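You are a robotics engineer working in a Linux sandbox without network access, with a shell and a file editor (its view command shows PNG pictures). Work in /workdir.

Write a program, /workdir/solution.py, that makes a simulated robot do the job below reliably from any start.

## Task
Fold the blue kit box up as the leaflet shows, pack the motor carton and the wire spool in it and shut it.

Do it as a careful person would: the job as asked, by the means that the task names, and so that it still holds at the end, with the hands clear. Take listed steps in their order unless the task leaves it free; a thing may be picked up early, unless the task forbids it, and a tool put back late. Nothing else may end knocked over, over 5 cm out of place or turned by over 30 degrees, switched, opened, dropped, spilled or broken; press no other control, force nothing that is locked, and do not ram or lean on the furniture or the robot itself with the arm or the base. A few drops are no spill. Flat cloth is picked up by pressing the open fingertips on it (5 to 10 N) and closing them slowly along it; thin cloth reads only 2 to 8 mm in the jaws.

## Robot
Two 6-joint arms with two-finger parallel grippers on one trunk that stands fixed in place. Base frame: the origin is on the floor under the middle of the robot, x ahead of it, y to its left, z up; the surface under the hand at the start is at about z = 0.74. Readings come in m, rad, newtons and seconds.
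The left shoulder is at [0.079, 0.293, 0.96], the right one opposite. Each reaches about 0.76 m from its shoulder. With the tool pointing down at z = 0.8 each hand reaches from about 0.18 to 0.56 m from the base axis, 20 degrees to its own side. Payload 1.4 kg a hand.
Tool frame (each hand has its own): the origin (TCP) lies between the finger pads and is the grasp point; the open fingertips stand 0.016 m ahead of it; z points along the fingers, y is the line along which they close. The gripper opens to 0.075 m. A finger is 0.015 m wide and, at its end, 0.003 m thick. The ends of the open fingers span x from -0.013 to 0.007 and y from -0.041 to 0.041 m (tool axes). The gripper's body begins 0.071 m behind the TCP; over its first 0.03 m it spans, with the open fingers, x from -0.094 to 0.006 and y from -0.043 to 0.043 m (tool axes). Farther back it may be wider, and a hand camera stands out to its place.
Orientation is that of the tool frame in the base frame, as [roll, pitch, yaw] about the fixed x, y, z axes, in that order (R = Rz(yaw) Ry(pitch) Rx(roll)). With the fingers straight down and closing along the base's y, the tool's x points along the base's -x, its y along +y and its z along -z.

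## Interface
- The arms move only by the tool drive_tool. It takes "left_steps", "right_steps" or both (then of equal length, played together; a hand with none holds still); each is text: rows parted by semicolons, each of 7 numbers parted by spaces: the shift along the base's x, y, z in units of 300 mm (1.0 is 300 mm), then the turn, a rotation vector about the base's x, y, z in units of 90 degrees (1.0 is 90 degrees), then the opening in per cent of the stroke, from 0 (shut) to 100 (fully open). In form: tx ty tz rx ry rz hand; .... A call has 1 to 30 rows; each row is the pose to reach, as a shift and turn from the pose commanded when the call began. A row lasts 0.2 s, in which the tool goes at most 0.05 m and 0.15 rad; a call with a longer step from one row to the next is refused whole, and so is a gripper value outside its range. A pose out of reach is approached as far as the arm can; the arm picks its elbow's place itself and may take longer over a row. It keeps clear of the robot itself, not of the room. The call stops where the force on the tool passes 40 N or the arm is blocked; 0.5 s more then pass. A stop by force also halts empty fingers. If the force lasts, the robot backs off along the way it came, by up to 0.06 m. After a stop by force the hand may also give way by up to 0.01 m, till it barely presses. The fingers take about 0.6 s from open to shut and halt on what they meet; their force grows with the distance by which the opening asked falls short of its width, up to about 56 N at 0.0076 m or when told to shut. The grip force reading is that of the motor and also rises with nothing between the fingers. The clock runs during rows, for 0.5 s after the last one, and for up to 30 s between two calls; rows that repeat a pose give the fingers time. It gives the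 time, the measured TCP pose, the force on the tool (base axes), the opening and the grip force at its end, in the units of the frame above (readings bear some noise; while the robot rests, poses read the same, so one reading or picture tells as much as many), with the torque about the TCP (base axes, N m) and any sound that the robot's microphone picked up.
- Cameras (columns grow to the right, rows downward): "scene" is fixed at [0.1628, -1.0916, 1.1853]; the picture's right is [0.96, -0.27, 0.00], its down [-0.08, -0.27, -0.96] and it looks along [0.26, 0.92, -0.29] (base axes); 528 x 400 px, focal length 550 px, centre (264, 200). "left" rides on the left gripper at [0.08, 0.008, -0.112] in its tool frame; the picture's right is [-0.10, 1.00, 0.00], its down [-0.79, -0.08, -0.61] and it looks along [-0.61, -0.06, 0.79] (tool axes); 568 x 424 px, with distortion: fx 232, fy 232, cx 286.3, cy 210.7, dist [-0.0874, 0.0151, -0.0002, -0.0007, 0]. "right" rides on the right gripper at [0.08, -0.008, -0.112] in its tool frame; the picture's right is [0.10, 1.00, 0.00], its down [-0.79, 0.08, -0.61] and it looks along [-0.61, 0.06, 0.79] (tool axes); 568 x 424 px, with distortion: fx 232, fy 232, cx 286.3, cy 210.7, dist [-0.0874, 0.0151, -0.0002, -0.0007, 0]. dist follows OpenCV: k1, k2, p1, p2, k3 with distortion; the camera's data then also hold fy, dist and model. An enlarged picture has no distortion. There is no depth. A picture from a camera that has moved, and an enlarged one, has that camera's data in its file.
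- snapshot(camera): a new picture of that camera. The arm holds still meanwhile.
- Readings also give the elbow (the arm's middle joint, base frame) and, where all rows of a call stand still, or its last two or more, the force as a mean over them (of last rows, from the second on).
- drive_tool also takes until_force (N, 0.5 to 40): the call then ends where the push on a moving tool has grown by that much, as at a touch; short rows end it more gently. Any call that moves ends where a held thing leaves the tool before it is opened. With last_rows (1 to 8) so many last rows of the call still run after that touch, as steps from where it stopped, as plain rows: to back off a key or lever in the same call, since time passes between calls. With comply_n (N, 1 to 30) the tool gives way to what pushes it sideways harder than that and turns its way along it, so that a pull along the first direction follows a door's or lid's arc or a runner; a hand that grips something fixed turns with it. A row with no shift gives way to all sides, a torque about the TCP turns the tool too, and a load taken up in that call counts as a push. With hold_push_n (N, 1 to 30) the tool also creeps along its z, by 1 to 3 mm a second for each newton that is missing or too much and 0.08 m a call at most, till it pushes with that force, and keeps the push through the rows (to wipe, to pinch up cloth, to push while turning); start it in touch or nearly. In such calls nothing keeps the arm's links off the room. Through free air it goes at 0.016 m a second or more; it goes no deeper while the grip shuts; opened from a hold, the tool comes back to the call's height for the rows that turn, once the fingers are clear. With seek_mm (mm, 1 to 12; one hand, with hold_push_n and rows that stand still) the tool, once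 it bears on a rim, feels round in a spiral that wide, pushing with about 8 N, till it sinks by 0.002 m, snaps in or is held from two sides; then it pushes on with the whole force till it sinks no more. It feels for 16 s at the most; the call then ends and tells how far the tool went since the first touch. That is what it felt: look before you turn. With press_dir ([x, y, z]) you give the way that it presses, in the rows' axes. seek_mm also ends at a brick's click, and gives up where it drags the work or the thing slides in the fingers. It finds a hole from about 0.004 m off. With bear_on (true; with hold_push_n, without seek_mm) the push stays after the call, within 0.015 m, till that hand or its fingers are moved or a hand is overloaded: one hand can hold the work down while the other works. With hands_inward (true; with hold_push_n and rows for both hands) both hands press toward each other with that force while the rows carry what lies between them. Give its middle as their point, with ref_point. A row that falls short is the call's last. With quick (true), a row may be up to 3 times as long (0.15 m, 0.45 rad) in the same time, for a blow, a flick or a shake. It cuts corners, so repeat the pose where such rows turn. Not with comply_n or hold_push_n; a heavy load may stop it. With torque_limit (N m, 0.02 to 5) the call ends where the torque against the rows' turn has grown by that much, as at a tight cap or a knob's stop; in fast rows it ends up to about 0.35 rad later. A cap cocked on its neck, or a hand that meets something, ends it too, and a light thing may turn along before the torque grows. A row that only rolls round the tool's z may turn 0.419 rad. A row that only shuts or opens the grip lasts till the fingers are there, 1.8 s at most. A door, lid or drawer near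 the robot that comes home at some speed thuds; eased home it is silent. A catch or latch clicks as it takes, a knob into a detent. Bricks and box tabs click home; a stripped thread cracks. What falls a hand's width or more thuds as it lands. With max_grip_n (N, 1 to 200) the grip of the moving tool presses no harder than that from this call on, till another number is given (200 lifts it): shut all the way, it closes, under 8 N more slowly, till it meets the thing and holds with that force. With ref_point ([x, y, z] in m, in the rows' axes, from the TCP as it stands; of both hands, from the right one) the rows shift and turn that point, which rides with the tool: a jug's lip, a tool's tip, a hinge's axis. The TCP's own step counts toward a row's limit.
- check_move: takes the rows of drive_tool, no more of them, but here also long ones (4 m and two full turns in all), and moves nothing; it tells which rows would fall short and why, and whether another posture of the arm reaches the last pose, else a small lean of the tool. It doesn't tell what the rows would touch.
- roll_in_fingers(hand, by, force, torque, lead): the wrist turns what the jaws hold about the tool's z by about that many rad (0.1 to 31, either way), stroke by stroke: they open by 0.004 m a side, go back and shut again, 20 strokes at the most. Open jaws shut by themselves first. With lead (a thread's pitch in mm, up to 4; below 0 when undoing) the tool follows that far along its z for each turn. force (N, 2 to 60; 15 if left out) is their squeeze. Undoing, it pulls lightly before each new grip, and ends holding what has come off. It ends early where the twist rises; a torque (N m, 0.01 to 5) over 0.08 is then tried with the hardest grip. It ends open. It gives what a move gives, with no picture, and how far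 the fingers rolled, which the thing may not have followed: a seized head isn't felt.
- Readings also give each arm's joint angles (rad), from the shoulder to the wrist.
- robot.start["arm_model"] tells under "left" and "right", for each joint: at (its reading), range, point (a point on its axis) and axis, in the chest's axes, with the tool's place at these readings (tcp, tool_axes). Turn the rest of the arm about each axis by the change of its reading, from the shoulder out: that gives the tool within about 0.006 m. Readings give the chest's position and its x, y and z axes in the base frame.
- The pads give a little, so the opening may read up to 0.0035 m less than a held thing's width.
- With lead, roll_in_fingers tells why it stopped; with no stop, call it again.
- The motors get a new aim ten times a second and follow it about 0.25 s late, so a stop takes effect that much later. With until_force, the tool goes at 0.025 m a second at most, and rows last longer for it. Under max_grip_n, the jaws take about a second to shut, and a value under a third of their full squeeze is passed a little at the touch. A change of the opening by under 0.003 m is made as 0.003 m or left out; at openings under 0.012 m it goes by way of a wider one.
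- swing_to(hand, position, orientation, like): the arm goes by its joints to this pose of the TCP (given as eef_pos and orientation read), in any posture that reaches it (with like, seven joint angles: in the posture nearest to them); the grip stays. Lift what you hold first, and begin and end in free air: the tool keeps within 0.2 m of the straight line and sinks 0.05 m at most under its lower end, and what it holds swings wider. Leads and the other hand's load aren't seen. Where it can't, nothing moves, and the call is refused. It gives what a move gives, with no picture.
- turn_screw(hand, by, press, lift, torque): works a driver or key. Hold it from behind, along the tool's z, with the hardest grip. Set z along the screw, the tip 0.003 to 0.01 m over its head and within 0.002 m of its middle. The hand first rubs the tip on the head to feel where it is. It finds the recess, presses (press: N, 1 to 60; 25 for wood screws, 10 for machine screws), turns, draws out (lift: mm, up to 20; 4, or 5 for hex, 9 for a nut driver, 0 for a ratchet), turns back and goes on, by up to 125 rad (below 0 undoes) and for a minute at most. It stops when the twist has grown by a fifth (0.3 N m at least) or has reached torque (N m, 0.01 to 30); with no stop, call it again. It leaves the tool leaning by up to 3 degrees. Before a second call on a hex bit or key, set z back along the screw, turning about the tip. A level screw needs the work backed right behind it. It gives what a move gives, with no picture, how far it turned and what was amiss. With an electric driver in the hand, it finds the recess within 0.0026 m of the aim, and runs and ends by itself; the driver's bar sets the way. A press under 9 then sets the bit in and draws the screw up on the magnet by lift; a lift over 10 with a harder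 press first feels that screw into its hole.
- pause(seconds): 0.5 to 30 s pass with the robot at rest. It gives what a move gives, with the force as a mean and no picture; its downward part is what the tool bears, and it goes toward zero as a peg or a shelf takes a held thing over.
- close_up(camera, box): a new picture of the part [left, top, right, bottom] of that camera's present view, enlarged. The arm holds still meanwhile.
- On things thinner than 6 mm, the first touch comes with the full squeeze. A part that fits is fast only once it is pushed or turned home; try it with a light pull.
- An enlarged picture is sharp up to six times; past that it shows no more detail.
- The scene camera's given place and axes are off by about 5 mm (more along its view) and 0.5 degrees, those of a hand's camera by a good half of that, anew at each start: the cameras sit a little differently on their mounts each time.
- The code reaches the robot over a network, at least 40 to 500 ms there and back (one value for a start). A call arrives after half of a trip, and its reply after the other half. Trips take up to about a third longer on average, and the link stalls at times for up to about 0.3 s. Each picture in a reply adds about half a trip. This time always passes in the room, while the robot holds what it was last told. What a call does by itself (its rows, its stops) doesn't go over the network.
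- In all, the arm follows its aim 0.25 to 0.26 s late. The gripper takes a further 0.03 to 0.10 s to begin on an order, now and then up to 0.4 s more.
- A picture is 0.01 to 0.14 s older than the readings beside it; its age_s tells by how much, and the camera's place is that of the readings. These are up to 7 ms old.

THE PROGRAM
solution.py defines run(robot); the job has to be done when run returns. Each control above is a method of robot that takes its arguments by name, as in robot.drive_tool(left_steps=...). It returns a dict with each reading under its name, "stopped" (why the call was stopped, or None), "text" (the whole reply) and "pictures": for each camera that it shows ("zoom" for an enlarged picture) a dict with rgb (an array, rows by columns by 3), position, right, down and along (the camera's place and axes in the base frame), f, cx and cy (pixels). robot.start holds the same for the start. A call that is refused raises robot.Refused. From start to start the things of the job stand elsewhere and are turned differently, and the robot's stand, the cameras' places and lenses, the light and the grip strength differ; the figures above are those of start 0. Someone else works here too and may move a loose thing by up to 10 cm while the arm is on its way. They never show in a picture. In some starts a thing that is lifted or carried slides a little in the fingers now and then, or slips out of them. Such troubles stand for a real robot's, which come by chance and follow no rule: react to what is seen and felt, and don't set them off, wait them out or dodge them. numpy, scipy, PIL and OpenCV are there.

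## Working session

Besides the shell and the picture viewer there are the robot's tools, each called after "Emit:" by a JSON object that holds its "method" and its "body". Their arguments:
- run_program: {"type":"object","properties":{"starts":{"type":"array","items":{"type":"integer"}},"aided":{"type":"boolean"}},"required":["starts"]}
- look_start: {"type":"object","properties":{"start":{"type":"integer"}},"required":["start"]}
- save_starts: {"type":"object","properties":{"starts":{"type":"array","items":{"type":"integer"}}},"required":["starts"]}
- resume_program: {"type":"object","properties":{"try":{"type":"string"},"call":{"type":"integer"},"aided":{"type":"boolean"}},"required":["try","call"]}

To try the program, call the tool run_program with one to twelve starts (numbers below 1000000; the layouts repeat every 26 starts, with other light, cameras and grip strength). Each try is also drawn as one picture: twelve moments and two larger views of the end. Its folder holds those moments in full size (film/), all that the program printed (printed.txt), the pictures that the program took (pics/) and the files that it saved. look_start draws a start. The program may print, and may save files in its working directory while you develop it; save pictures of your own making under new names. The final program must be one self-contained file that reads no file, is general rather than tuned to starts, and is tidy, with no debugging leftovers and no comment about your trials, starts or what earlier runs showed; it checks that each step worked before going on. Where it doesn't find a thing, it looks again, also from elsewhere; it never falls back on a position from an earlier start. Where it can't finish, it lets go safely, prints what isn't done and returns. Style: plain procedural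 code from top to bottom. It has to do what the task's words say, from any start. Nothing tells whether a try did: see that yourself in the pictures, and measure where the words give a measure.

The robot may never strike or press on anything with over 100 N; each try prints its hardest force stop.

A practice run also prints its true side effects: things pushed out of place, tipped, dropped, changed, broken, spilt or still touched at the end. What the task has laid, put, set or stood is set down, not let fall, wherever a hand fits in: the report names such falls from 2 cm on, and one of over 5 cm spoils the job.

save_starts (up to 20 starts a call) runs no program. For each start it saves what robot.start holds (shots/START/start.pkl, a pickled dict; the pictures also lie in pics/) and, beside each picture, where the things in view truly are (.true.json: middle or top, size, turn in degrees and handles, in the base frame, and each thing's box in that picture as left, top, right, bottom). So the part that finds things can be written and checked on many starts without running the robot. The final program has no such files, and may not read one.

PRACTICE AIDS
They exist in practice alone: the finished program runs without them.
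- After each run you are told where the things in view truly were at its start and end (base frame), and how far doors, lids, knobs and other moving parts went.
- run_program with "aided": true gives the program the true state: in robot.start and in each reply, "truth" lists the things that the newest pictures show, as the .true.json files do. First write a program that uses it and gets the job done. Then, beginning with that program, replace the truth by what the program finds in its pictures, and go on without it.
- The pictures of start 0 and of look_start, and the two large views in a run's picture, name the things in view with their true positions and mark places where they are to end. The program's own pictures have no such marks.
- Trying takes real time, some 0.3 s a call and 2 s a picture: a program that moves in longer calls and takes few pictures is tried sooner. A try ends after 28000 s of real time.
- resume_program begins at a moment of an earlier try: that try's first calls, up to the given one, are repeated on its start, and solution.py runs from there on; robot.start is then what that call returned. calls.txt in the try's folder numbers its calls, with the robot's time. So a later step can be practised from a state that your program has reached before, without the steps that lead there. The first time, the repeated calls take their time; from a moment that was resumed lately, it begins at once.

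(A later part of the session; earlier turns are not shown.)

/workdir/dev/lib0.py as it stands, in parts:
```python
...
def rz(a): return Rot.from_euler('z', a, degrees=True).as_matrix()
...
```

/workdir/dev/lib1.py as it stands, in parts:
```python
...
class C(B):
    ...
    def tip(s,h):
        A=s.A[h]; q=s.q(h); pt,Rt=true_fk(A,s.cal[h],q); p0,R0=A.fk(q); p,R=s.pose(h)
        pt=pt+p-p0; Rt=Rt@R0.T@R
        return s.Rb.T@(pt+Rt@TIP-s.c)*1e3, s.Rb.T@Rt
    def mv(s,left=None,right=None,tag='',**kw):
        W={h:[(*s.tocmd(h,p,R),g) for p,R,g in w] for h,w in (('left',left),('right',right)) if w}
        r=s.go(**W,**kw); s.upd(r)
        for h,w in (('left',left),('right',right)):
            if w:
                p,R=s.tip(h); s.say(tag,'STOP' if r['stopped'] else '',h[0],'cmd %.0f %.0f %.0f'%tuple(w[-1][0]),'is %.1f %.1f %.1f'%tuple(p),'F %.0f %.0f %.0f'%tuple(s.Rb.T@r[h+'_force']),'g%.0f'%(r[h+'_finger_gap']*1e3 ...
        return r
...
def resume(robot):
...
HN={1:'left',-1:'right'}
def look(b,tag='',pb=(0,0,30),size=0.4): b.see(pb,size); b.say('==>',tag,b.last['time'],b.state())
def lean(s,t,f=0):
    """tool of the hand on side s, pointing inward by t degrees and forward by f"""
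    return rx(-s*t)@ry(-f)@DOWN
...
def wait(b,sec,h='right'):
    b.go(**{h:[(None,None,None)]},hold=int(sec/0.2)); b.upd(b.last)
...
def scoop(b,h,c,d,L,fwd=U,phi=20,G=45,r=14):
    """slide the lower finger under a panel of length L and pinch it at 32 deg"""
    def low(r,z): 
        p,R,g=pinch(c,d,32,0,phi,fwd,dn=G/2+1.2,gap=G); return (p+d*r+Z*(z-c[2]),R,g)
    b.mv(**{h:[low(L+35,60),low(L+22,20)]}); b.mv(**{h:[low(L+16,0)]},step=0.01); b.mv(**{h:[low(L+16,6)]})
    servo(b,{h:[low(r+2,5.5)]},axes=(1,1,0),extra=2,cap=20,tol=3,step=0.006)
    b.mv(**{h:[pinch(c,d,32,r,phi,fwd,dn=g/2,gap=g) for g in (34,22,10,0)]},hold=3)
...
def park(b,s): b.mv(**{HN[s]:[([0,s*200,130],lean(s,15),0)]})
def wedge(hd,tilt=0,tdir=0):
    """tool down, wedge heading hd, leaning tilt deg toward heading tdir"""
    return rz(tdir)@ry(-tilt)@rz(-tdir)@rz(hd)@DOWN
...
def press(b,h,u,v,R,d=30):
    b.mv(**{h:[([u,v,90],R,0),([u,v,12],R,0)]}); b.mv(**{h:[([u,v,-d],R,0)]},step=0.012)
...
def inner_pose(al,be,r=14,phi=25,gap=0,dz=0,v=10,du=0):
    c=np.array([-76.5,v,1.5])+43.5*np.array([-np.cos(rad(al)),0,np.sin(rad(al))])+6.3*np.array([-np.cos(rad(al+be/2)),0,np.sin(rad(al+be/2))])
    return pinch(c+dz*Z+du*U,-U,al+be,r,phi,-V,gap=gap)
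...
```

```bash
cd /workdir; cat dev/lib1.py
```

```text
def grav_tau(pts,axs,R):
    com=[(pts[1]+pts[2])/2,(pts[2]+pts[3])/2,pts[4],pts[5]+R[:,2]*0.04]; m=[1.2,1.0,0.6,0.7]; first=[1,2,3,5]
    return np.array([sum(axs[j]@np.cross(c-pts[j],[0,0,-9.8*mm]) for c,mm,f in zip(com,m,first) if f>=j) for j in range(1,5)])
def true_fk(A,x,q):
    p,R,pts,axs=A.fk(q,True); dq=x[:6].copy(); dq[1:5]+=x[18:22]*grav_tau(pts,axs,R)
    p,R=A.fk(q+dq); E=expm(x[15:18])
    return E@(p-A.pt[0])+A.pt[0]+x[12:15],E@R
def mk(dq,cam,base,g): return np.r_[np.radians(dq),np.array(cam[:3])/1e3,np.radians(cam[3:]),np.array(base[:3])/1e3,np.radians(base[3:]),np.array(g)/1e3]
CAL14={'left':mk([0.31,-0.14,0.16,-1.77,1.36,-0.28],[-2.4,-0.6,-1.4,-0.28,-0.16,0.01],[-6.8,-1.2,0.1,-0.18,-0.71,-0.18],[1.3,-0.4,5.6,20.8]),
 'right':mk([0.06,-0.22,0.5,0.83,-0.64,2.64],[-1.3,1.9,4.6,0.36,0.08,0.01],[7.8,-1.1,0.3,-0.07,-0.59,-0.18],[1,0.8,6.1,11.9])}
SHORT={'left side':'sideL','right side':'sideR','left front ear':'fearL','right front ear':'fearR','left back ear':'bearL','right back ear':'bearR','front wall':'front','wall top':'top','inner wall':'inner','back wall':'back','lid flap':'flap','lid':'lid','left lid wing':'wingL','right lid wing':'wingR'}
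TIP=np.array([0,0,0.016])
def frame(z,x):
    z=np.array(z,float); z/=np.linalg.norm(z); x=np.array(x,float); x=x-z*(x@z); x/=np.linalg.norm(x); return np.c_[x,np.cross(z,x),z]
class C(B):
    def __init__(s,robot,cal):
        super().__init__(robot); s.cal=cal; s.A={h:Arm(robot.start,h) for h in cal}; s.out=open('log.txt','w'); s.T={}
        s.upd(robot.start); s.setbox()
    def upd(s,r):
        for t in r.get('truth',[]): s.T[t['name']]=t
    def setbox(s):
        t=s.T['blue kit box']; s.c=np.array(t['centre'][:2]+[0.74]); s.Rb=rz(t['yaw']+90)
    def q(s,h): return np.array(s.last[h+'_joint angles'])[JI]
    def tocmd(s,h,pb,Rb):
        """pb: tip in box mm, Rb: tool axes in box frame"""
        R=s.Rb@Rb; p=s.c+s.Rb@np.array(pb)/1e3-R@TIP; A=s.A[h]; pc,Rc=p,R; q=None
        for i in range(4):
            q,e=A.ik(pc,Rc,q); pt,Rt=true_fk(A,s.cal[h],q); p0,R0=A.fk(q); pc=p0+p-pt; Rc=R@Rt.T@R0
        if e>1e-3 or np.min(np.minimum(q-A.rng[:,0],A.rng[:,1]-q))<0.03: print('REACH',h,pb,e,q)
        return pc,Rc
    def tip(s,h):
        A=s.A[h]; q=s.q(h); pt,Rt=true_fk(A,s.cal[h],q); p0,R0=A.fk(q); p,R=s.pose(h)
        pt=pt+p-p0; Rt=Rt@R0.T@R
        return s.Rb.T@(pt+Rt@TIP-s.c)*1e3, s.Rb.T@Rt
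    def mv(s,left=None,right=None,tag='',**kw):
        W={h:[(*s.tocmd(h,p,R),g) for p,R,g in w] for h,w in (('left',left),('right',right)) if w}
        r=s.go(**W,**kw); s.upd(r)
        for h,w in (('left',left),('right',right)):
            if w:
                p,R=s.tip(h); s.say(tag,'STOP' if r['stopped'] else '',h[0],'cmd %.0f %.0f %.0f'%tuple(w[-1][0]),'is %.1f %.1f %.1f'%tuple(p),'F %.0f %.0f %.0f'%tuple(s.Rb.T@r[h+'_force']),'g%.0f'%(r[h+'_finger_gap']*1e3),s.state(),[l for l in r['text'].split('\n') if 'sound' in l or 'click' in l or 'short' in l] or '')
        return r
    def state(s):
        t=s.T['blue kit box']; d=s.Rb.T@(np.array(t['centre'])-s.c)*1e3
        return 'box(%.0f,%.0f,y%.0f,t%.0f) '%(*d[:2],t['yaw']+90,t['tilt'])+' '.join('%s=%.0f'%(SHORT.get(k[13:],k[13:]),t['now']) for k,t in s.T.items() if abs(t.get('now',0))>0.6)
    def say(s,*a): print(*a,file=s.out,flush=True)
    def see(s,pb=(0,0,20),size=0.35):
        r=s.zoom_at(s.c+s.Rb@np.array(pb)/1e3,size); s.upd(r)
    def snap(s,cam):
        r=s.r.snapshot(camera=cam); s.upd(r); return r
def side_pose(s,theta,gamma=0,u=0,r=14,dn=0,dz=0):
    """tip pose for pinching side s (1 left) at absolute angle theta; base tilted by gamma about the far crease"""
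    g=np.radians(gamma); t=np.radians(theta)
    c=np.array([u,-s*86.5+s*173*np.cos(g),1.5+173*np.sin(g)+dz]); e=np.array([0,s*np.cos(t),np.sin(t)]); n=np.array([0,-s*np.sin(t),np.cos(t)])
    return c+r*e+dn*n, frame(-e,[-1,0,0])
def resume(robot):
    st=pickle.load(open('/workdir/shots/14/start.pkl','rb'))
    for k in st:
        if k not in robot.start: robot.start[k]=st[k]
    robot.start['pictures']=st['pictures']
    robot.start['truth']=robot.snapshot(camera='scene')['truth']
    b=C(robot,CAL14)
    for h in b.cmd:
        if b.cmd[h][2]<20: b.cmd[h][2]=0
        b.cmd[h][2]=min(100,b.cmd[h][2])
    return b
HN={1:'left',-1:'right'}
def look(b,tag='',pb=(0,0,30),size=0.4): b.see(pb,size); b.say('==>',tag,b.last['time'],b.state())
def lean(s,t,f=0):
    """tool of the hand on side s, pointing inward by t degrees and forward by f"""
    return rx(-s*t)@ry(-f)@DOWN
def hold(b,s,u,v,t=17,f=6,d=33):
    R=lean(s,t,f); h=HN[s]
    b.mv(**{h:[([u,v,75],R,0),([u,v,12],R,0)]}); b.mv(**{h:[([u,v,-d],R,0)]},step=0.012)
def unhold(b,s,park=True):
    h=HN[s]; p,R=b.tip(h)
    b.mv(**{h:[([p[0],p[1],15],R,0),([p[0],p[1],85],R,0)]+([([0,s*200,110],lean(s,15),0)] if park else [])})
def finger(s,u,v,z,t,g=100):
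    """outer fingertip of hand s at (u,v,z)"""
    R=lean(s,t); return (np.array([u,v,z])-s*R[:,1]*(g*0.375+(1.2 if g else 0)),R,g)
Z=np.array([0,0,1.]); U=np.array([1.,0,0]); V=np.array([0,1.,0])
def rad(a): return np.radians(a)
def wait(b,sec,h='right'):
    b.go(**{h:[(None,None,None)]},hold=int(sec/0.2)); b.upd(b.last)
def servo(b,paths,off=None,gain=0.9,cap=45,axes=(1,1,1),extra=0,tol=2.5,**kw):
    """paths: {hand:[wp,...]}; every waypoint is one call, errors are fed back"""
    off=off or {h:np.zeros(3) for h in paths}; n=len(next(iter(paths.values())))
    for i in list(range(n))+[n-1]*extra:
        b.mv(**{h:[(np.array(w[i][0])+off[h],w[i][1],w[i][2])] for h,w in paths.items()},**kw); worst=0
        for h,w in paths.items():
            e=(np.array(w[i][0])-b.tip(h)[0])*axes; worst=max(worst,np.linalg.norm(e)); off[h]=off[h]+gain*e
            off[h]*=min(1,cap/(np.linalg.norm(off[h])+1e-9))
        if i==n-1 and worst<tol: break
    return off
def pinch(c,d,th,r=14,phi=25,fwd=U,dn=0,gap=0):
    t=rad(th); e=d*np.cos(t)+Z*np.sin(t); n=-d*np.sin(t)+Z*np.cos(t)
    return (np.array(c)+r*e+dn*n, frame(-e*np.cos(rad(phi))+fwd*np.sin(rad(phi)),-fwd), gap/0.75)
def drag(b,goal,yaw):
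    b.snap('scene'); b.setbox()
    RL,RR=lean(1,8,8),lean(-1,8,8)
    pl,pr=np.array([-20,108,0.]),np.array([-20,-108,0.])
    b.mv(left=[(pl+60*Z,RL,0),(pl+12*Z,RL,0)],right=[(pr+60*Z,RR,0),(pr+12*Z,RR,0)])
    b.mv(left=[(pl-4*Z,RL,0)],right=[(pr-4*Z,RR,0)],step=0.008)
    d=b.Rb.T@(np.r_[goal,0.74]-b.c)*1e3; a=yaw-np.degrees(np.arctan2(b.Rb[1,0],b.Rb[0,0]))
    ts=np.linspace(0,1,4)[1:]
    servo(b,dict(left=[(rz(a*t)@pl+d*t-4*Z,RL,0) for t in ts],right=[(rz(a*t)@pr+d*t-4*Z,RR,0) for t in ts]),axes=(1,1,0),extra=3,cap=30,tol=4,gain=0.7,step=0.01)
    b.mv(left=[(rz(a)@pl+d-2*Z,RL,0),(rz(a)@pl+d+60*Z,RL,0)],right=[(rz(a)@pr+d-2*Z,RR,0),(rz(a)@pr+d+60*Z,RR,0)])
    look(b,'dragged want %s %s'%(d,yaw)); b.setbox()
def lever(b):
    hold(b,1,-10,112,t=24,d=26)
    pre=20
    def M(*a,**k): b.mv(right=[finger(-1,*a,10)],**k)
    M(-20,-155,40); M(-20,-145,-6,step=0.008); M(-20,-130+pre,-4,step=0.004)
    ws=[finger(-1,-20,86.5-216.5*np.cos(a)+pre*np.cos(a/2),4+216.5*np.sin(a)-pre*np.sin(a/2),10) for a in np.radians([10,21,33,42])]
    b.mv(right=ws+ws[-1:]*5+ws[::-1][1:]+[finger(-1,-20,-150,45,10)],step=0.145,quick=True)
    look(b,'lever')
def scoop(b,h,c,d,L,fwd=U,phi=20,G=45,r=14):
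    """slide the lower finger under a panel of length L and pinch it at 32 deg"""
    def low(r,z): 
        p,R,g=pinch(c,d,32,0,phi,fwd,dn=G/2+1.2,gap=G); return (p+d*r+Z*(z-c[2]),R,g)
    b.mv(**{h:[low(L+35,60),low(L+22,20)]}); b.mv(**{h:[low(L+16,0)]},step=0.01); b.mv(**{h:[low(L+16,6)]})
    servo(b,{h:[low(r+2,5.5)]},axes=(1,1,0),extra=2,cap=20,tol=3,step=0.006)
    b.mv(**{h:[pinch(c,d,32,r,phi,fwd,dn=g/2,gap=g) for g in (34,22,10,0)]},hold=3)
def turn(b,h,c,d,a0,a1,fwd=U,phi=25,r=14,dz=-2,hold=0):
    n=int(abs(a1-a0)/7.5)+1
    b.mv(**{h:[pinch(np.array(c)+dz*Z,d,a,r,phi,fwd) for a in np.linspace(a0,a1,n+1)[1:]]},astep=0.145,hold=hold)
def release(b,h,c,d,a,fwd=U,phi=25,r=14,G=24):
    b.mv(**{h:[pinch(c,d,a,r,phi,fwd,gap=G)]},hold=2); b.mv(**{h:[pinch(c,d,a,r+65,phi,fwd,gap=G)]})
def park(b,s): b.mv(**{HN[s]:[([0,s*200,130],lean(s,15),0)]})
def wedge(hd,tilt=0,tdir=0):
    """tool down, wedge heading hd, leaning tilt deg toward heading tdir"""
    return rz(tdir)@ry(-tilt)@rz(-tdir)@rz(hd)@DOWN
def ear(b,s,e,amax=152,side=78):
    h=HN[s]; z=16; c=np.array([e*73.5,s*(86.5+26/np.tan(rad(side))),z])
    R=wedge(-s*125) if e<0 else wedge(0,10,0)
    def P(a,r=32,n=6): return (c+r*np.array([e*np.cos(rad(a)),-s*np.sin(rad(a)),0])+n*np.array([e*np.sin(rad(a)),s*np.cos(rad(a)),0]),R,0)
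    p0=P(0,22,40)[0] if e<0 else P(0,22,18)[0]
    b.mv(**{h:[(p0+70*Z,R,0),(p0,R,0)]})
    b.mv(**{h:[P(a,r) for a,r in ((30,24),(55,26),(75,30),(95,32),(115,32),(135,32))]},step=0.012); look(b,'ear 135')
    off=servo(b,{h:[P(amax)]},extra=3,cap=20,tol=1.5); wait(b,2,h); look(b,'ear over')
    b.mv(**{h:[P(a) for a in (130,105,80)]+[(P(80)[0]+70*Z,R,0)]}); look(b,'ear')
def earpose(s,e,a,side=80,r=20,z=14,gap=0,dn=0,phi=0):
    t=rad(side); up=np.array([0,s*np.cos(t),np.sin(t)]); inn=np.array([0,-s*np.sin(t),np.cos(t)])
    d=e*U*np.cos(rad(a))+inn*np.sin(rad(a)); n=-e*U*np.sin(rad(a))+inn*np.cos(rad(a))
    return (np.array([e*73.5,s*86.5,1.5])+up*z+d*r+n*dn,frame(-up*np.cos(rad(phi))+d*np.sin(rad(phi)),-d),gap/0.75)
def ear(b,s,e,side=80):
    h=HN[s]; a0,amax,phi=(24,150,-8) if e<0 else (0,143,0)
    P=lambda a,**k: earpose(s,e,a,side,phi=phi,r=18,**k)
    p,R,g=P(a0,gap=44,dn=-12 if e<0 else 0)
    pre=[(p+80*Z,wedge(s*90),g)] if e<0 else []
    pre=[(p+80*Z,wedge(-s*80),g)] if e<0 else []
    b.mv(**{h:pre+[(p+60*Z,R,g),(p,R,g)]},astep=0.145)
    b.mv(**{h:[P(a0,gap=0)]},hold=3); look(b,'ear pinched')
    b.mv(**{h:[P(a) for a in np.linspace(a0,amax,17)[1:]]},astep=0.145,hold=18); look(b,'ear over')
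    b.mv(**{h:[P(a) for a in np.linspace(amax,88,9)[1:]]},astep=0.145)
    b.mv(**{h:[P(88,gap=24)]},hold=2); b.mv(**{h:[P(88,gap=24,z=80)]}); look(b,'ear')
def carry(w,pivot,Rot_,shift=(0,0,0)):
    return (np.array(pivot)+Rot_@(w[0]-np.array(pivot))+np.array(shift),Rot_@w[1],w[2])
def shift_to(b,goal,yaw):
    return b.Rb.T@(np.r_[goal,0.74]-b.c)*1e3, yaw-np.degrees(np.arctan2(b.Rb[1,0],b.Rb[0,0]))
def front_up(b,goal=(0.42,-0.04),yaw=45):
    c=np.array([0,-86.5,1.5]); phi=-14
    G=lambda r=14,gap=0: pinch(c,-V,78,r,phi,gap=gap)
    b.mv(right=[G(80,40),G(12,40)]); b.mv(right=[G()],hold=3)
    d,a=shift_to(b,goal,yaw)
    def Pn(p,t): 
        w=carry(G(),[-76.5,0,0],ry(-p),(np.interp(p,[30,80],[0,70]),0,-np.interp(p,[0,30,80],[0,4,12])))
        return carry(w,[0,0,0],rz(a*t),d*t)
    b.mv(right=[Pn(p,t) for p,t in ((10,0),(20,0),(28,0.2),(32,0.5),(36,0.75),(45,1),(55,1),(65,1),(73,1),(80,1))],hold=15); look(b,'pitch',(50,0,100),0.6)
    b.mv(right=[Pn(p,1) for p in (70,60,50,40,30,20,10,0)])
    b.mv(right=[carry(G(14,24),[0,0,0],rz(a),d)],hold=2); b.mv(right=[carry(G(110,24),[0,0,0],rz(a),d)]); look(b,'front'); b.setbox()
def press(b,h,u,v,R,d=30):
    b.mv(**{h:[([u,v,90],R,0),([u,v,12],R,0)]}); b.mv(**{h:[([u,v,-d],R,0)]},step=0.012)
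def lead(u,z,t,g,v=-15):
    R=ry(-t)@wedge(90); a=np.array([np.cos(rad(t)),0,np.sin(rad(t))])
    return (np.array([u,v,z])-a*g/2,R,g/0.75)
def roll_over(b):
    b.mv(right=[lead(-175,120,35,40),lead(-170,48,35,40)])
    b.mv(right=[lead(u,z,35,40) for u,z in ((-145,47),(-128,63),(-102,74),(-72,74))],step=0.012); look(b,'curl',(-60,0,30),0.25)
    off=None
    for u,z,t,g in ((-55,64,35,40),(-46,52,33,40),(-43,44,28,40),(-46,32,12,33),(-55,22,2,23),(-62,19,0,15)):
        off=servo(b,{'right':[lead(u,z,t,g)]},off,extra=1,cap=45,step=0.012); look(b,'curl',(-60,0,30),0.25)
    w=lead(-68.7,18,0,9.3)
    r=b.mv(right=[(w[0]+off['right'],w[1],0)],hold=4); look(b,'crimp',(-60,0,30),0.25); b.say(r['text'])
    b.mv(right=[(w[0],w[1],0)]); b.mv(right=[(w[0],w[1],40)],hold=2); b.mv(right=[(w[0]+90*Z,w[1],40)]); look(b,'free')
def world(b): b.c=np.array([0,0,0.74]); b.Rb=np.eye(3)
def item_pose(b,name,s):
    t=b.T[name]; hd=t['yaw'] if name=='motor carton' else 0
    return np.array(t['centre'][:2])*1e3,(hd+90+s*10)%180-90-s*10
def shift_item(b,name,s,to,hd2=0,z2=0):
    b.snap('scene'); world(b); h=HN[s]; p,hd=item_pose(b,name,s); R=wedge(hd,8,0); R2=wedge(hd2,8,0)
    b.mv(**{h:[([*p,90],R,100),([*p,5],R,100)]}); b.mv(**{h:[([*p,5],R,0)]},hold=4,max_grip_n=20)
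    b.mv(**{h:[([*p,100],R,0),([*to,100],R2,0),([*to,4+z2],R2,0)]}); b.mv(**{h:[([*to,4+z2],R2,85)]},hold=2,max_grip_n=200); b.mv(**{h:[([*to,100],R2,85)]})
def sides(b):
    lever(b); b.setbox()
    cR=np.array([-20,-86.5,1.5]); cL=np.array([-20,86.5,1.5])
    scoop(b,'right',cR,-V,43)
    def up(g): return np.array([-20,86.5-173*np.cos(rad(g)),1.5+173*np.sin(rad(g))])
    b.mv(right=[pinch(up(g),-V,a) for g,a in ((10,40),(20,50),(30,60),(36,70))],hold=10)
    unhold(b,1)
    b.mv(right=[pinch(up(g),-V,a) for g,a in ((24,70),(12,75),(0,80))])
    turn(b,'right',cR,-V,80,139,dz=-7,hold=20); turn(b,'right',cR,-V,139,80); look(b,'back'); b.setbox()
    scoop(b,'left',cL,V,43)
    release(b,'right',cR,-V,80); park(b,-1)
    turn(b,'left',cL,V,32,139,dz=-7,hold=20); turn(b,'left',cL,V,139,80)
    release(b,'left',cL,V,80); park(b,1); look(b,'sides'); b.setbox()
def ears(b,e):
    hold(b,-1,-30*e,-45,d=18); ear(b,1,e); park(b,1); unhold(b,-1); b.setbox()
    hold(b,1,-30*e,45,d=18); ear(b,-1,e); park(b,-1); unhold(b,1); look(b,'ears'); b.setbox()
def quarter(b,goal=(0.375,-0.03),yaw=90):
    c=np.array([-10,-86.5,1.5])
    G=lambda th,r=14,gap=0: pinch(c,-V,th,r,12,gap=gap)
    b.mv(right=[G(80,80,40),G(80,12,40)]); b.mv(right=[G(80)],hold=3)
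    d,a=shift_to(b,goal,yaw)
    def Pn(p,t,th,r=14,gap=0): 
        w=carry(G(th,r,gap),[-76.5,0,0],ry(-p),(0,0,-p/6))
        return carry(w,[0,0,0],rz(a*t),d*t)
    b.mv(right=[Pn(*k) for k in ((10,0,80),(20,0.1,85),(22,0.3,90),(22,0.5,92),(22,0.7,94),(22,0.85,95),(26,1,95))],hold=8); look(b,'pitch',(50,0,100),0.6)
    b.mv(right=[Pn(p,1,95) for p in (15,7,0)])
    b.mv(right=[Pn(0,1,95,14,40)],hold=2); b.mv(right=[Pn(0,1,95,90,40)]); look(b,'quarter'); b.setbox()
def inner_pose(al,be,r=14,phi=25,gap=0,dz=0,v=10,du=0):
    c=np.array([-76.5,v,1.5])+43.5*np.array([-np.cos(rad(al)),0,np.sin(rad(al))])+6.3*np.array([-np.cos(rad(al+be/2)),0,np.sin(rad(al+be/2))])
    return pinch(c+dz*Z+du*U,-U,al+be,r,phi,-V,gap=gap)
def precrease(b):
    scoop(b,'right',np.array([-126.3,10,1.5]),-U,44.5,fwd=-V); look(b,'pinched',(-100,0,20),0.25)
    b.mv(right=[inner_pose(0,be,dz=-be/8) for be in np.linspace(32,138,15)[1:]],astep=0.145,hold=18); look(b,'over',(-100,0,20),0.25)
    b.mv(right=[inner_pose(al,138-al,dz=-17*max(0,1-al/30),du=al/8) for al in np.linspace(0,60,7)[1:]],hold=10); look(b,'raised',(-100,0,20),0.25)
    b.mv(right=[inner_pose(al,80) for al in (50,42,35)])
    b.mv(right=[inner_pose(35,80,gap=24)],hold=2); b.mv(right=[inner_pose(35,80,r=80,gap=24)]); look(b,'released',(-100,0,20),0.25)
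```

```bash
cd /workdir; cat dev/e24.py dev/e25.py dev/lg.sh dev/mk.sh dev/off.py dev/mont.py; ls runs | tail -5; ls runs/032_start14 runs/032_start14/pics | head -60; ls pics
```

```text
def run(robot):
    b=C(robot,CAL14)
    shift_item(b,'motor carton',1,(490,380)); shift_item(b,'wire spool',-1,(490,-360))
    drag(b,(0.38,0.0),0); sides(b); ears(b,-1); quarter(b)
def run(robot):
    b=resume(robot)
    press(b,'left',55,0,rz(-90)@lean(1,17,6))
    precrease(b)
cd /workdir; d=$(ls -d runs/* | tail -1); sed -E 's/ (bear.|wing.|fear.|back|lid|flap|top|inner)=-?[01]\b//g' $d/log.txt | grep -v -e _eef_ -e _orient -e 'joint' -e elbow -e chest | cut -c1-190; tail -1 $d/calls.txt
cd /workdir; cat dev/lib0.py dev/kin.py dev/vis.py dev/lib1.py dev/$1.py > solution.py
import pickle
exec(open('/workdir/dev/lib0.py').read()); exec(open('/workdir/dev/kin.py').read()); exec(open('/workdir/dev/vis.py').read()); exec(open('/workdir/dev/lib1.py').read())
st=pickle.load(open('/workdir/shots/14/start.pkl','rb'))
AR={h:Arm(st,h) for h in ('left','right')}
def margin(h,tip,R,q=None):
    A=AR[h]; q,e=A.ik(np.array(tip)-R@TIP,R,q); m=np.minimum(q-A.rng[:,0],A.rng[:,1]-q)
    return (m.min() if e<1e-3 else -e*10),q
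import sys,cv2,numpy as np,glob
# usage: mont.py out cols scale gamma files...
out,cols,sc,gam=sys.argv[1],int(sys.argv[2]),float(sys.argv[3]),float(sys.argv[4])
fs=sys.argv[5:]
ims=[]
for f in fs:
    a=cv2.imread(f); a=(255*(a/255.)**gam).astype(np.uint8)
    a=cv2.resize(a,None,fx=sc,fy=sc,interpolation=cv2.INTER_AREA if sc<1 else cv2.INTER_CUBIC)
    cv2.putText(a,f.split('/')[-1][:-4],(4,14),0,0.5,(0,0,255),1); ims.append(a)
H=max(a.shape[0] for a in ims); W=max(a.shape[1] for a in ims)
rows=(len(ims)+cols-1)//cols
M=np.zeros((rows*H,cols*W,3),np.uint8)
for i,a in enumerate(ims): M[i//cols*H:i//cols*H+a.shape[0], i%cols*W:i%cols*W+a.shape[1]]=a
cv2.imwrite(out,M)
029_start14
030_start14
031_start14
032_start14
033_start14
runs/032_start14:
calls.txt
film
film.png
log.txt
pics
printed.txt
solution.py

runs/032_start14/pics:
000_left.json
000_left.png
000_right.json
000_right.png
000_scene.json
000_scene.png
001_scene.json
001_scene.png
009_scene.json
009_scene.png
017_scene.json
017_scene.png
028_zoom.json
028_zoom.png
037_zoom.json
037_zoom.png
051_zoom.json
051_zoom.png
072_zoom.json
072_zoom.png
079_zoom.json
079_zoom.png
083_zoom.json
083_zoom.png
088_zoom.json
088_zoom.png
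097_zoom.json
097_zoom.png
101_zoom.json
101_zoom.png
105_zoom.json
105_zoom.png
109_zoom.json
109_zoom.png
114_zoom.json
114_zoom.png
118_zoom.json
118_zoom.png
a.png
all_left.png
all_right.png
all_scene.png
flat_raw.png
```

View /workdir/start0/pics/000_scene.png

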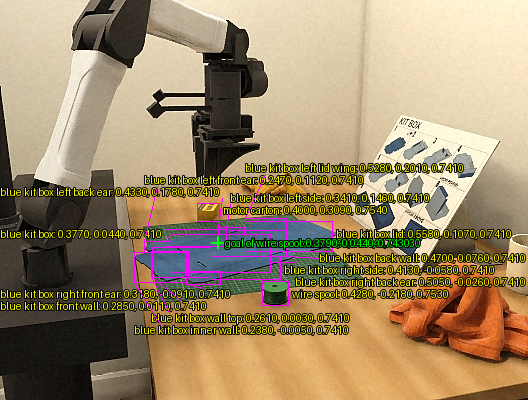

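```bash
cd /workdir; ls runs/001*/pics runs/002*/pics | head -40; cat runs/032_start14/calls.txt | tail -5 | cut -c1-200; sh dev/lg.sh | tail -30
```

```text
89 188.7 s close_up
90 190.8 s drive_tool
91 192.4 s drive_tool
92 193.8 s drive_tool
93 194.0 s close_up
  l cmd 55 0 12 is 78.4 -5.7 97.3 F -1 -4 -0 g0 box(0,0,y89,t0) sideR=78 fearR=85 front=9 fearL=85 sideL=80 ['left hand out of reach, approached as far as the arm can: row 6 (row 6: the arm 
  l cmd 55 0 -30 is 67.8 -6.3 48.6 F -0 -1 1 g0 box(0,0,y89,t0) sideR=78 fearR=85 front=9 fearL=85 sideL=80 ['left hand out of reach, approached as far as the arm can: row 5 (row 5: the arm 
  r cmd -180 10 40 is -181.6 11.9 47.1 F -2 -0 2 g46 box(0,0,y89,t0) sideR=78 fearR=85 front=9 fearL=85 sideL=80 
  r cmd -174 10 20 is -174.8 11.1 25.4 F 0 1 2 g46 box(0,0,y89,t0) sideR=78 fearR=85 front=9 fearL=85 sideL=80 
  r cmd -174 10 26 is -174.0 11.4 29.4 F -0 -0 -0 g46 box(0,0,y89,t0) sideR=78 fearR=85 front=9 fearL=85 sideL=80 
  r cmd -130 10 26 is -130.0 9.5 31.6 F -1 -0 1 g46 box(14,-1,y89,t0) sideR=78 fearR=85 front=9 fearL=85 sideL=80 
  r cmd -138 10 9 is -131.9 10.9 24.6 F 0 0 4 g2 box(25,2,y89,t0) sideR=78 fearR=85 front=7 top=9 fearL=85 inner=11 sideL=80 
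==> pinched 209.5 box(25,2,y89,t0) sideR=78 fearR=85 front=7 top=9 fearL=85 inner=11 sideL=80
103 213.4 s drive_toolls: cannot access 'runs/001*/pics': No such file or directory
ls: cannot access 'runs/002*/pics': No such file or directory
```

View /workdir/runs/032_start14/pics/118_zoom.png

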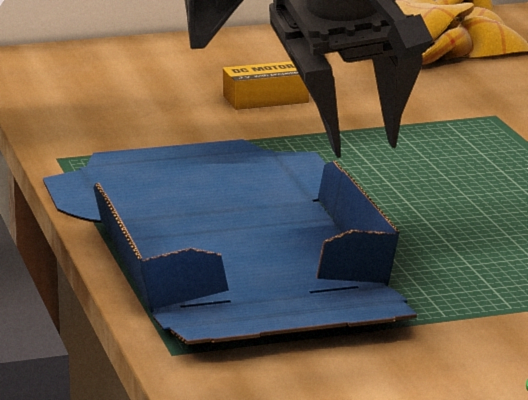

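```bash
cd /workdir; sed -i 's/astep=0.145/astep=0.135/g' dev/lib1.py
cat > dev/e26.py <<'E'
def run(robot):
    b=resume(robot)
    park(b,-1)
    press(b,'left',45,0,rz(-90)@lean(1,17,6))
    scoop(b,'right',np.array([-126.3,10,1.5]),-U,44.5,fwd=-V); look(b,'pinched',(-100,0,20),0.25)
    for be in (50,70,90,110,125,138):
        b.mv(right=[inner_pose(0,be,dz=-be/25)],astep=0.13)
    wait(b,3); look(b,'over',(-100,0,20),0.25)
    for al in (15,30,45,60):
        b.mv(right=[inner_pose(al,138-al)],astep=0.13)
    look(b,'raised',(-100,0,20),0.25)
E
sh dev/mk.sh e26
```

```text
(no output)
```

Emit:
{"method": "resume_program", "body": {"try": "032_start14", "call": 93, "aided": true}}

```text
start 14: the program ran to its end; ended at 227 s after 23 calls; force stops 0; side effects: kit box inner is still touched; picture: runs/034_start14/film.png
truly, at the start (base frame, m): blue kit box middle [0.386, -0.01, 0.741], turned -99.0 degrees; motor carton middle [0.458, 0.267, 0.754], turned 42.0 degrees; blue kit box inside top [0.388, -0.01, 0.743], turned -99.0 degrees; wire spool middle [0.478, -0.206, 0.753], turned -111.0 degrees; blue kit box left front ear middle [0.304, 0.112, 0.741], turned to -0.0 degrees (shut 90.0, open 0.0); blue kit box left side middle [0.403, 0.097, 0.741], turned to 0.0 degrees (shut 90.0, open 0.0); blue kit box left back ear middle [0.499, 0.081, 0.741], turned to 0.0 degrees (shut 90.0, open 0.0); blue kit box front wall middle [0.289, 0.005, 0.741], turned to -0.0 degrees (shut 90.0, open 0.0); blue kit box wall top middle [0.264, 0.009, 0.741], turned to -0.0 degrees (shut 90.0, open 0.0); blue kit box inner wall middle [0.24, 0.013, 0.741], turned to -0.0 degrees (shut 90.0, open 0.0); blue kit box back wall middle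 [0.483, -0.026, 0.741], turned to -0.0 degrees (shut 90.0, open 0.0); blue kit box left lid wing middle [0.593, 0.056, 0.741], turned to 0.0 degrees (shut 90.0, open 0.0); blue kit box right front ear middle [0.27, -0.101, 0.741], turned to -0.0 degrees (shut 90.0, open 0.0); blue kit box right side middle [0.369, -0.117, 0.741], turned to 0.0 degrees (shut 90.0, open 0.0); blue kit box lid middle [0.575, -0.04, 0.741], turned to 0.0 degrees (shut 90.0, open 0.0); blue kit box right back ear middle [0.465, -0.132, 0.741], turned to 0.0 degrees (shut 90.0, open 0.0)
truly, at the end (base frame, m): blue kit box middle [0.368, -0.014, 0.743], turned 0.0 degrees; motor carton middle [0.49, 0.382, 0.754], turned 0.0 degrees; blue kit box inside top [0.368, -0.012, 0.744], turned 0.0 degrees; wire spool middle [0.488, -0.361, 0.753], turned -110.0 degrees; blue kit box inner wall middle [0.367, -0.133, 0.762], turned to 104.9 degrees (shut 90.0, open 0.0); blue kit box wall top middle [0.367, -0.137, 0.742], turned to 5.7 degrees (shut 90.0, open 0.0); blue kit box front wall middle [0.367, -0.112, 0.741], turned to 1.0 degrees (shut 90.0, open 0.0); blue kit box left front ear middle [0.304, -0.09, 0.767], turned to 84.9 degrees (shut 90.0, open 0.0); blue kit box right front ear middle [0.432, -0.09, 0.768], turned to 84.8 degrees (shut 90.0, open 0.0); blue kit box back wall middle [0.369, 0.084, 0.744], turned to -1.0 degrees (shut 90.0, open 0.0); blue kit box right side middle [0.459, -0.015, 0.764], turned to 77.9 degrees (shut 90.0, open 0.0); blue kit box right back ear middle [0.46, 0.083, 0.765], turned to -1.2 degrees (shut 90.0, open 0.0); blue kit box left side middle [0.278, -0.014, 0.764], turned to 79.6 degrees (shut 90.0, open 0.0); blue kit box left back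 ear middle [0.278, 0.084, 0.766], turned to -0.9 degrees (shut 90.0, open 0.0); blue kit box lid middle [0.369, 0.177, 0.744], turned to -0.2 degrees (shut 90.0, open 0.0); blue kit box right lid wing middle [0.468, 0.179, 0.744], turned to 0.8 degrees (shut 90.0, open 0.0)
truly, parts that move: blue kit box left front ear turns from 90 (shut) to 0 (open) degrees: -0 at the start, -0 to 85 on the way, 84.9 at the end; blue kit box left side turns from 90 (shut) to 0 (open) degrees: 0 at the start, 0 to 79.6 on the way, 79.6 at the end; blue kit box left back ear turns from 90 (shut) to 0 (open) degrees: 0 at the start, -0.9 to 0 on the way, -0.9 at the end; blue kit box front wall turns from 90 (shut) to 0 (open) degrees: -0 at the start, -0 to 8.9 on the way, 1 at the end; blue kit box wall top turns from 90 (shut) to 0 (open) degrees: -0 at the start, -0 to 13 on the way, 5.7 at the end; blue kit box inner wall turns from 90 (shut) to 0 (open) degrees: -0 at the start, -0 to 104.9 on the way, 104.9 at the end; blue kit box back wall turns from 90 (shut) to 0 (open) degrees: -0 at the start, -1 to 0.1 on the way, -1 at the end; blue kit box left lid wing turns from 90 (shut) to 0 (open) degrees: 0 at the start, 0 to 0.7 on the way, 0.7 at the end
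REACH right [0, -200, 130] 0.08896188244409392 [ 0.5149  1.389   0.0349  1.5359  1.4436 -1.1014]
```

```bash
cd /workdir; sh dev/lg.sh
```

```text
  r cmd 0 -200 130 is -2.5 -127.4 107.3 F -4 5 -0 g24 box(0,0,y89,t0) sideR=78 fearR=85 front=9 fearL=85 ["right hand out of reach, approached as far as the arm can: row 2 (row 2: the arm ca
  l cmd 45 0 12 is 59.0 -4.5 94.7 F -1 -2 -0 g0 box(0,0,y89,t0) sideR=78 fearR=85 front=9 fearL=85 sideL=80 ['left hand out of reach, approached as far as the arm can: row 7 (row 7: the arm 
  l cmd 45 0 -30 is 59.0 -5.0 94.2 F 0 1 1 g0 box(0,0,y89,t0) sideR=78 fearR=85 front=9 fearL=85 sideL=80 ['left hand out of reach, approached as far as the arm can: row 1 (row 1: the arm wo
  r cmd -180 10 40 is -182.3 8.6 40.8 F -1 -1 2 g45 box(0,0,y89,t0) sideR=78 fearR=85 front=9 fearL=85 sideL=80 
  r cmd -174 10 20 is -177.0 8.7 23.8 F -3 1 3 g45 box(0,0,y89,t0) sideR=78 fearR=85 front=9 fearL=85 sideL=80 
  r cmd -174 10 26 is -176.0 10.3 24.9 F -1 -0 -2 g45 box(0,0,y89,t0) sideR=78 fearR=85 front=9 fearL=85 sideL=80 
  r cmd -130 10 26 is -130.5 11.0 25.7 F -2 -0 2 g45 box(6,0,y89,t0) sideR=78 fearR=85 front=9 fearL=85 sideL=80 
  r cmd -138 10 9 is -133.8 11.1 18.6 F -0 1 2 g2 box(14,3,y90,t0) sideR=78 fearR=85 front=6 top=10 fearL=85 inner=13 sideL=80 
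==> pinched 210.5 box(14,3,y90,t0) sideR=78 fearR=85 front=6 top=10 fearL=85 inner=13 sideL=80
  r cmd -135 10 13 is -125.4 15.2 21.3 F -2 0 2 g2 box(16,-4,y86,t2) sideR=78 fearR=85 front=1 top=13 fearL=85 inner=31 sideL=80 
  r cmd -130 10 15 is -115.7 13.2 25.3 F -2 -2 6 g2 box(20,-2,y87,t2) sideR=78 fearR=85 front=1 top=10 fearL=85 inner=54 sideL=80 
  r cmd -124 10 16 is -107.3 10.4 26.0 F 0 2 8 g2 box(23,0,y89,t1) sideR=78 fearR=85 front=1 top=6 fearL=85 inner=78 sideL=80 
  r cmd -119 10 15 is -99.2 9.8 25.3 F 2 2 9 g2 box(23,0,y89,t1) sideR=78 fearR=85 front=1 top=6 fearL=85 inner=98 sideL=80 
  r cmd -115 10 14 is -100.7 7.3 24.5 F 3 1 7 g2 box(19,-1,y90,t1) sideR=78 fearR=85 front=1 top=6 fearL=85 inner=105 sideL=80 ['right hand out of reach, approached as far as the arm can: ro
  r cmd -112 10 11 is -100.8 7.3 24.5 F 1 1 7 g2 box(19,-1,y90,t1) sideR=78 fearR=85 front=1 top=6 fearL=85 inner=105 sideL=80 ['right hand out of reach, approached as far as the arm can: ro
==> over 222.5 box(18,-1,y90,t1) sideR=78 fearR=85 front=1 top=6 fearL=85 inner=105 sideL=80
  r cmd -110 10 28 is -101.0 7.1 24.5 F 2 1 7 g2 box(18,-1,y90,t1) sideR=78 fearR=85 front=1 top=6 fearL=85 inner=105 sideL=80 ['right hand out of reach, approached as far as the arm can: ro
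  r cmd -104 10 39 is -101.0 7.1 24.5 F 1 2 6 g2 box(18,-1,y90,t1) sideR=78 fearR=85 front=1 top=6 fearL=85 inner=105 sideL=80 ['right hand out of reach, approached as far as the arm can: ro
  r cmd -97 10 48 is -101.1 7.0 24.5 F 2 2 8 g2 box(18,-1,y90,t1) sideR=78 fearR=85 front=1 top=6 fearL=85 inner=105 sideL=80 ['right hand out of reach, approached as far as the arm can: row
  r cmd -87 10 55 is -101.1 7.0 24.5 F 2 0 6 g2 box(18,-1,y90,t1) sideR=78 fearR=85 front=1 top=6 fearL=85 inner=105 sideL=80 ['right hand out of reach, approached as far as the arm can: row
==> raised 226.7 box(18,-1,y90,t1) sideR=78 fearR=85 front=1 top=6 fearL=85 inner=105 sideL=80
116 226.9 s close_up
```

```bash
cd /workdir; cat >> dev/lib1.py <<'E'
def park(b,s,y=280):
    b.mv(**{HN[s]:[(b.Rb.T@(np.array([0.33,s*y/1e3,0.89])-b.c)*1e3,b.Rb.T@wedge(0),0)]})
def unhold(b,s,prk=True):
    h=HN[s]; p,R=b.tip(h)
    b.mv(**{h:[([p[0],p[1],15],R,0),([p[0],p[1],85],R,0)]})
    if prk: park(b,s)
E
sh dev/mk.sh e26
```

```text
(no output)
```

Emit:
{"method": "resume_program", "body": {"try": "032_start14", "call": 93, "aided": true}}

```text
start 14: the program ran to its end; ended at 230 s after 24 calls; force stops 0; side effects: kit box is still touched; kit box inner is still touched; picture: runs/035_start14/film.png
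truly, at the start (base frame, m): blue kit box middle [0.386, -0.01, 0.741], turned -99.0 degrees; motor carton middle [0.458, 0.267, 0.754], turned 42.0 degrees; blue kit box inside top [0.388, -0.01, 0.743], turned -99.0 degrees; wire spool middle [0.478, -0.206, 0.753], turned -111.0 degrees; blue kit box left front ear middle [0.304, 0.112, 0.741], turned to -0.0 degrees (shut 90.0, open 0.0); blue kit box left side middle [0.403, 0.097, 0.741], turned to 0.0 degrees (shut 90.0, open 0.0); blue kit box left back ear middle [0.499, 0.081, 0.741], turned to 0.0 degrees (shut 90.0, open 0.0); blue kit box front wall middle [0.289, 0.005, 0.741], turned to -0.0 degrees (shut 90.0, open 0.0); blue kit box wall top middle [0.264, 0.009, 0.741], turned to -0.0 degrees (shut 90.0, open 0.0); blue kit box inner wall middle [0.24, 0.013, 0.741], turned to -0.0 degrees (shut 90.0, open 0.0); blue kit box back wall middle [0.483, -0.026, 0.741], turned to -0.0 degrees (shut 90.0, open 0.0); blue kit box left lid wing middle [0.593, 0.056, 0.741], turned to 0.0 degrees (shut 90.0, open 0.0); blue kit box right front ear middle [0.27, -0.101, 0.741], turned to -0.0 degrees (shut 90.0, open 0.0); blue kit box right side middle [0.369, -0.117, 0.741], turned to 0.0 degrees (shut 90.0, open 0.0); blue kit box lid middle [0.575, -0.04, 0.741], turned to 0.0 degrees (shut 90.0, open 0.0); blue kit box right back ear middle [0.465, -0.132, 0.741], turned to 0.0 degrees (shut 90.0, open 0.0)
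truly, at the end (base frame, m): blue kit box middle [0.369, -0.036, 0.741], turned -3.0 degrees; motor carton middle [0.49, 0.382, 0.754], turned 0.0 degrees; blue kit box inside top [0.369, -0.034, 0.743], turned -3.0 degrees; wire spool middle [0.488, -0.361, 0.753], turned -110.0 degrees; blue kit box inner wall middle [0.362, -0.149, 0.771], turned to 100.3 degrees (shut 90.0, open 0.0); blue kit box wall top middle [0.362, -0.158, 0.752], turned to 10.3 degrees (shut 90.0, open 0.0); blue kit box front wall middle [0.363, -0.133, 0.746], turned to 12.4 degrees (shut 90.0, open 0.0); blue kit box back wall middle [0.374, 0.062, 0.741], turned to 0.1 degrees (shut 90.0, open 0.0); blue kit box left front ear middle [0.301, -0.108, 0.767], turned to 84.9 degrees (shut 90.0, open 0.0); blue kit box right front ear middle [0.429, -0.115, 0.768], turned to 84.9 degrees (shut 90.0, open 0.0); blue kit box right side middle [0.46, -0.041, 0.763], turned to 78.0 degrees (shut 90.0, open 0.0); blue kit box right back ear middle [0.465, 0.057, 0.762], turned to -1.1 degrees (shut 90.0, open 0.0); blue kit box left side middle [0.278, -0.031, 0.763], turned to 79.6 degrees (shut 90.0, open 0.0); blue kit box left back ear middle [0.284, 0.067, 0.762], turned to -0.9 degrees (shut 90.0, open 0.0); blue kit box lid middle [0.379, 0.155, 0.742], turned to -0.1 degrees (shut 90.0, open 0.0); blue kit box right lid wing middle [0.478, 0.153, 0.742], turned to 0.8 degrees (shut 90.0, open 0.0)
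truly, parts that move: blue kit box left front ear turns from 90 (shut) to 0 (open) degrees: -0 at the start, -0 to 85 on the way, 84.9 at the end; blue kit box left side turns from 90 (shut) to 0 (open) degrees: 0 at the start, 0 to 79.6 on the way, 79.6 at the end; blue kit box left back ear turns from 90 (shut) to 0 (open) degrees: 0 at the start, -0.9 to 0 on the way, -0.9 at the end; blue kit box front wall turns from 90 (shut) to 0 (open) degrees: -0 at the start, -0 to 13 on the way, 12.4 at the end; blue kit box wall top turns from 90 (shut) to 0 (open) degrees: -0 at the start, -0 to 14.3 on the way, 10.3 at the end; blue kit box inner wall turns from 90 (shut) to 0 (open) degrees: -0 at the start, -0 to 100.3 on the way, 100.3 at the end; blue kit box back wall turns from 90 (shut) to 0 (open) degrees: -0 at the start, -0 to 0.1 on the way, 0.1 at the end; blue kit box left lid wing turns from 90 (shut) to 0 (open) degrees: 0 at the start, 0 to 0.7 on the way, 0.7 at the end
```

```bash
cd /workdir; sh dev/lg.sh; grep -o "'right hand out.*" runs/035*/log.txt | head -3
```

```text
  r cmd -249 33 150 is -245.0 33.1 154.4 F 0 -2 1 g0 box(0,0,y89,t0) sideR=78 fearR=85 front=9 fearL=85 
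  l cmd 45 0 12 is 43.3 -2.8 20.8 F -0 -1 1 g0 box(0,0,y89,t0) sideR=78 fearR=85 front=9 fearL=85 sideL=80 
  l cmd 45 0 -30 is 42.7 -3.8 2.9 F 3 2 14 g0 box(0,0,y89,t0) sideR=78 fearR=85 front=9 fearL=85 sideL=80 
  r cmd -180 10 40 is -181.6 8.2 46.6 F -0 -1 2 g45 box(0,0,y89,t0) sideR=78 fearR=85 front=9 fearL=85 sideL=80 
  r cmd -174 10 20 is -175.5 9.6 25.6 F -1 1 1 g45 box(0,0,y89,t0) sideR=78 fearR=85 front=9 fearL=85 sideL=80 
  r cmd -174 10 26 is -174.8 10.1 29.2 F -1 -1 -2 g45 box(-1,-0,y89,t0) sideR=78 fearR=85 front=9 fearL=85 sideL=80 
  r cmd -130 10 26 is -134.3 8.8 27.9 F -2 -1 -1 g45 box(-1,-0,y89,t0) sideR=78 fearR=85 front=11 fearL=85 sideL=80 
  r cmd -126 11 26 is -128.3 10.3 28.2 F -2 -2 -3 g45 box(-1,-0,y89,t0) sideR=78 fearR=85 front=13 top=2 fearL=85 sideL=80 
  r cmd -138 10 9 is -134.5 10.7 18.3 F 0 2 3 g2 box(-1,-0,y89,t0) sideR=78 fearR=85 front=12 top=9 fearL=85 inner=10 sideL=80 
==> pinched 213.5 box(-1,-0,y89,t0) sideR=78 fearR=85 front=12 top=9 fearL=85 inner=10 sideL=80
  r cmd -135 10 13 is -132.6 14.2 20.6 F -4 -1 2 g2 box(-4,-2,y87,t0) sideR=78 fearR=85 front=11 top=14 fearL=85 inner=22 sideL=80 
  r cmd -130 10 15 is -130.7 13.9 19.4 F -1 -0 3 g2 box(-4,-2,y87,t0) sideR=78 fearR=85 front=8 top=14 fearL=85 inner=47 sideL=80 
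  r cmd -124 10 16 is -127.1 13.5 21.9 F -2 1 3 g2 box(-4,-2,y87,t0) sideR=78 fearR=85 front=10 top=14 fearL=85 inner=66 sideL=80 
  r cmd -119 10 15 is -123.4 13.2 22.3 F -5 2 3 g2 box(-4,-2,y87,t0) sideR=78 fearR=85 front=12 top=12 fearL=85 inner=86 sideL=80 
  r cmd -115 10 14 is -121.4 13.2 22.0 F -4 1 2 g2 box(-4,-2,y87,t0) sideR=78 fearR=85 front=12 top=12 fearL=85 inner=99 sideL=80 
  r cmd -112 10 11 is -121.3 13.0 22.2 F -3 1 2 g2 box(-4,-2,y87,t0) sideR=78 fearR=85 front=12 top=11 fearL=85 inner=100 sideL=80 ['right hand out of reach, approached as far as the arm can
==> over 225.7 box(-4,-2,y87,t0) sideR=78 fearR=85 front=12 top=11 fearL=85 inner=100 sideL=80
  r cmd -110 10 28 is -121.3 12.9 22.3 F -2 0 1 g2 box(-4,-2,y87,t0) sideR=78 fearR=85 front=12 top=10 fearL=85 inner=100 sideL=80 ['right hand out of reach, approached as far as the arm can
  r cmd -104 10 39 is -121.3 12.9 22.3 F -3 -0 1 g2 box(-4,-2,y87,t0) sideR=78 fearR=85 front=12 top=10 fearL=85 inner=100 sideL=80 ['right hand out of reach, approached as far as the arm ca
  r cmd -97 10 48 is -121.4 12.8 22.3 F -2 -0 2 g2 box(-4,-2,y87,t0) sideR=78 fearR=85 front=12 top=10 fearL=85 inner=100 sideL=80 ['right hand out of reach, approached as far as the arm can
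  r cmd -87 10 55 is -121.4 12.8 22.3 F -2 -1 2 g2 box(-4,-2,y87,t0) sideR=78 fearR=85 front=12 top=10 fearL=85 inner=100 sideL=80 ['right hand out of reach, approached as far as the arm can
==> raised 229.8 box(-4,-2,y87,t0) sideR=78 fearR=85 front=12 top=10 fearL=85 inner=100 sideL=80
117 230.1 s close_up
'right hand out of reach, approached as far as the arm can: row 1 (row 1: the arm would meet the other arm; short by 0.005 m and 0.105 rad)']
'right hand out of reach, approached as far as the arm can: row 1 (row 1: the arm would meet the other arm; short by 0.005 m and 0.087 rad)']
'right hand out of reach, approached as far as the arm can: row 1 (row 1: the arm would meet the other arm; short by 0.012 m and 0.122 rad)']
```

```bash
cd /workdir; cat > dev/e27.py <<'E'
def run(robot):
    b=resume(robot)
    park(b,-1)
    press(b,'left',45,0,rz(-90)@lean(1,17,6))
    scoop(b,'right',np.array([-126.3,10,1.5]),-U,44.5,fwd=-V); unhold(b,1)
    for be in (70,110,135,148):
        b.mv(right=[inner_pose(0,be,dz=-be/12)],astep=0.13)
    wait(b,3); look(b,'over',(-100,0,20),0.25)
    for al in (20,40,55,70,85):
        b.mv(right=[inner_pose(al,150-al,dz=-8,du=al/6)],astep=0.13)
    wait(b,3); look(b,'raised',(-100,0,20),0.25)
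    b.mv(right=[inner_pose(al,78) for al in (65,50)])
    b.mv(right=[inner_pose(50,78,gap=24)],hold=2); b.mv(right=[inner_pose(50,78,r=80,gap=24)]); look(b,'released',(-100,0,20),0.25)
E
sh dev/mk.sh e27
```

```text
(no output)
```

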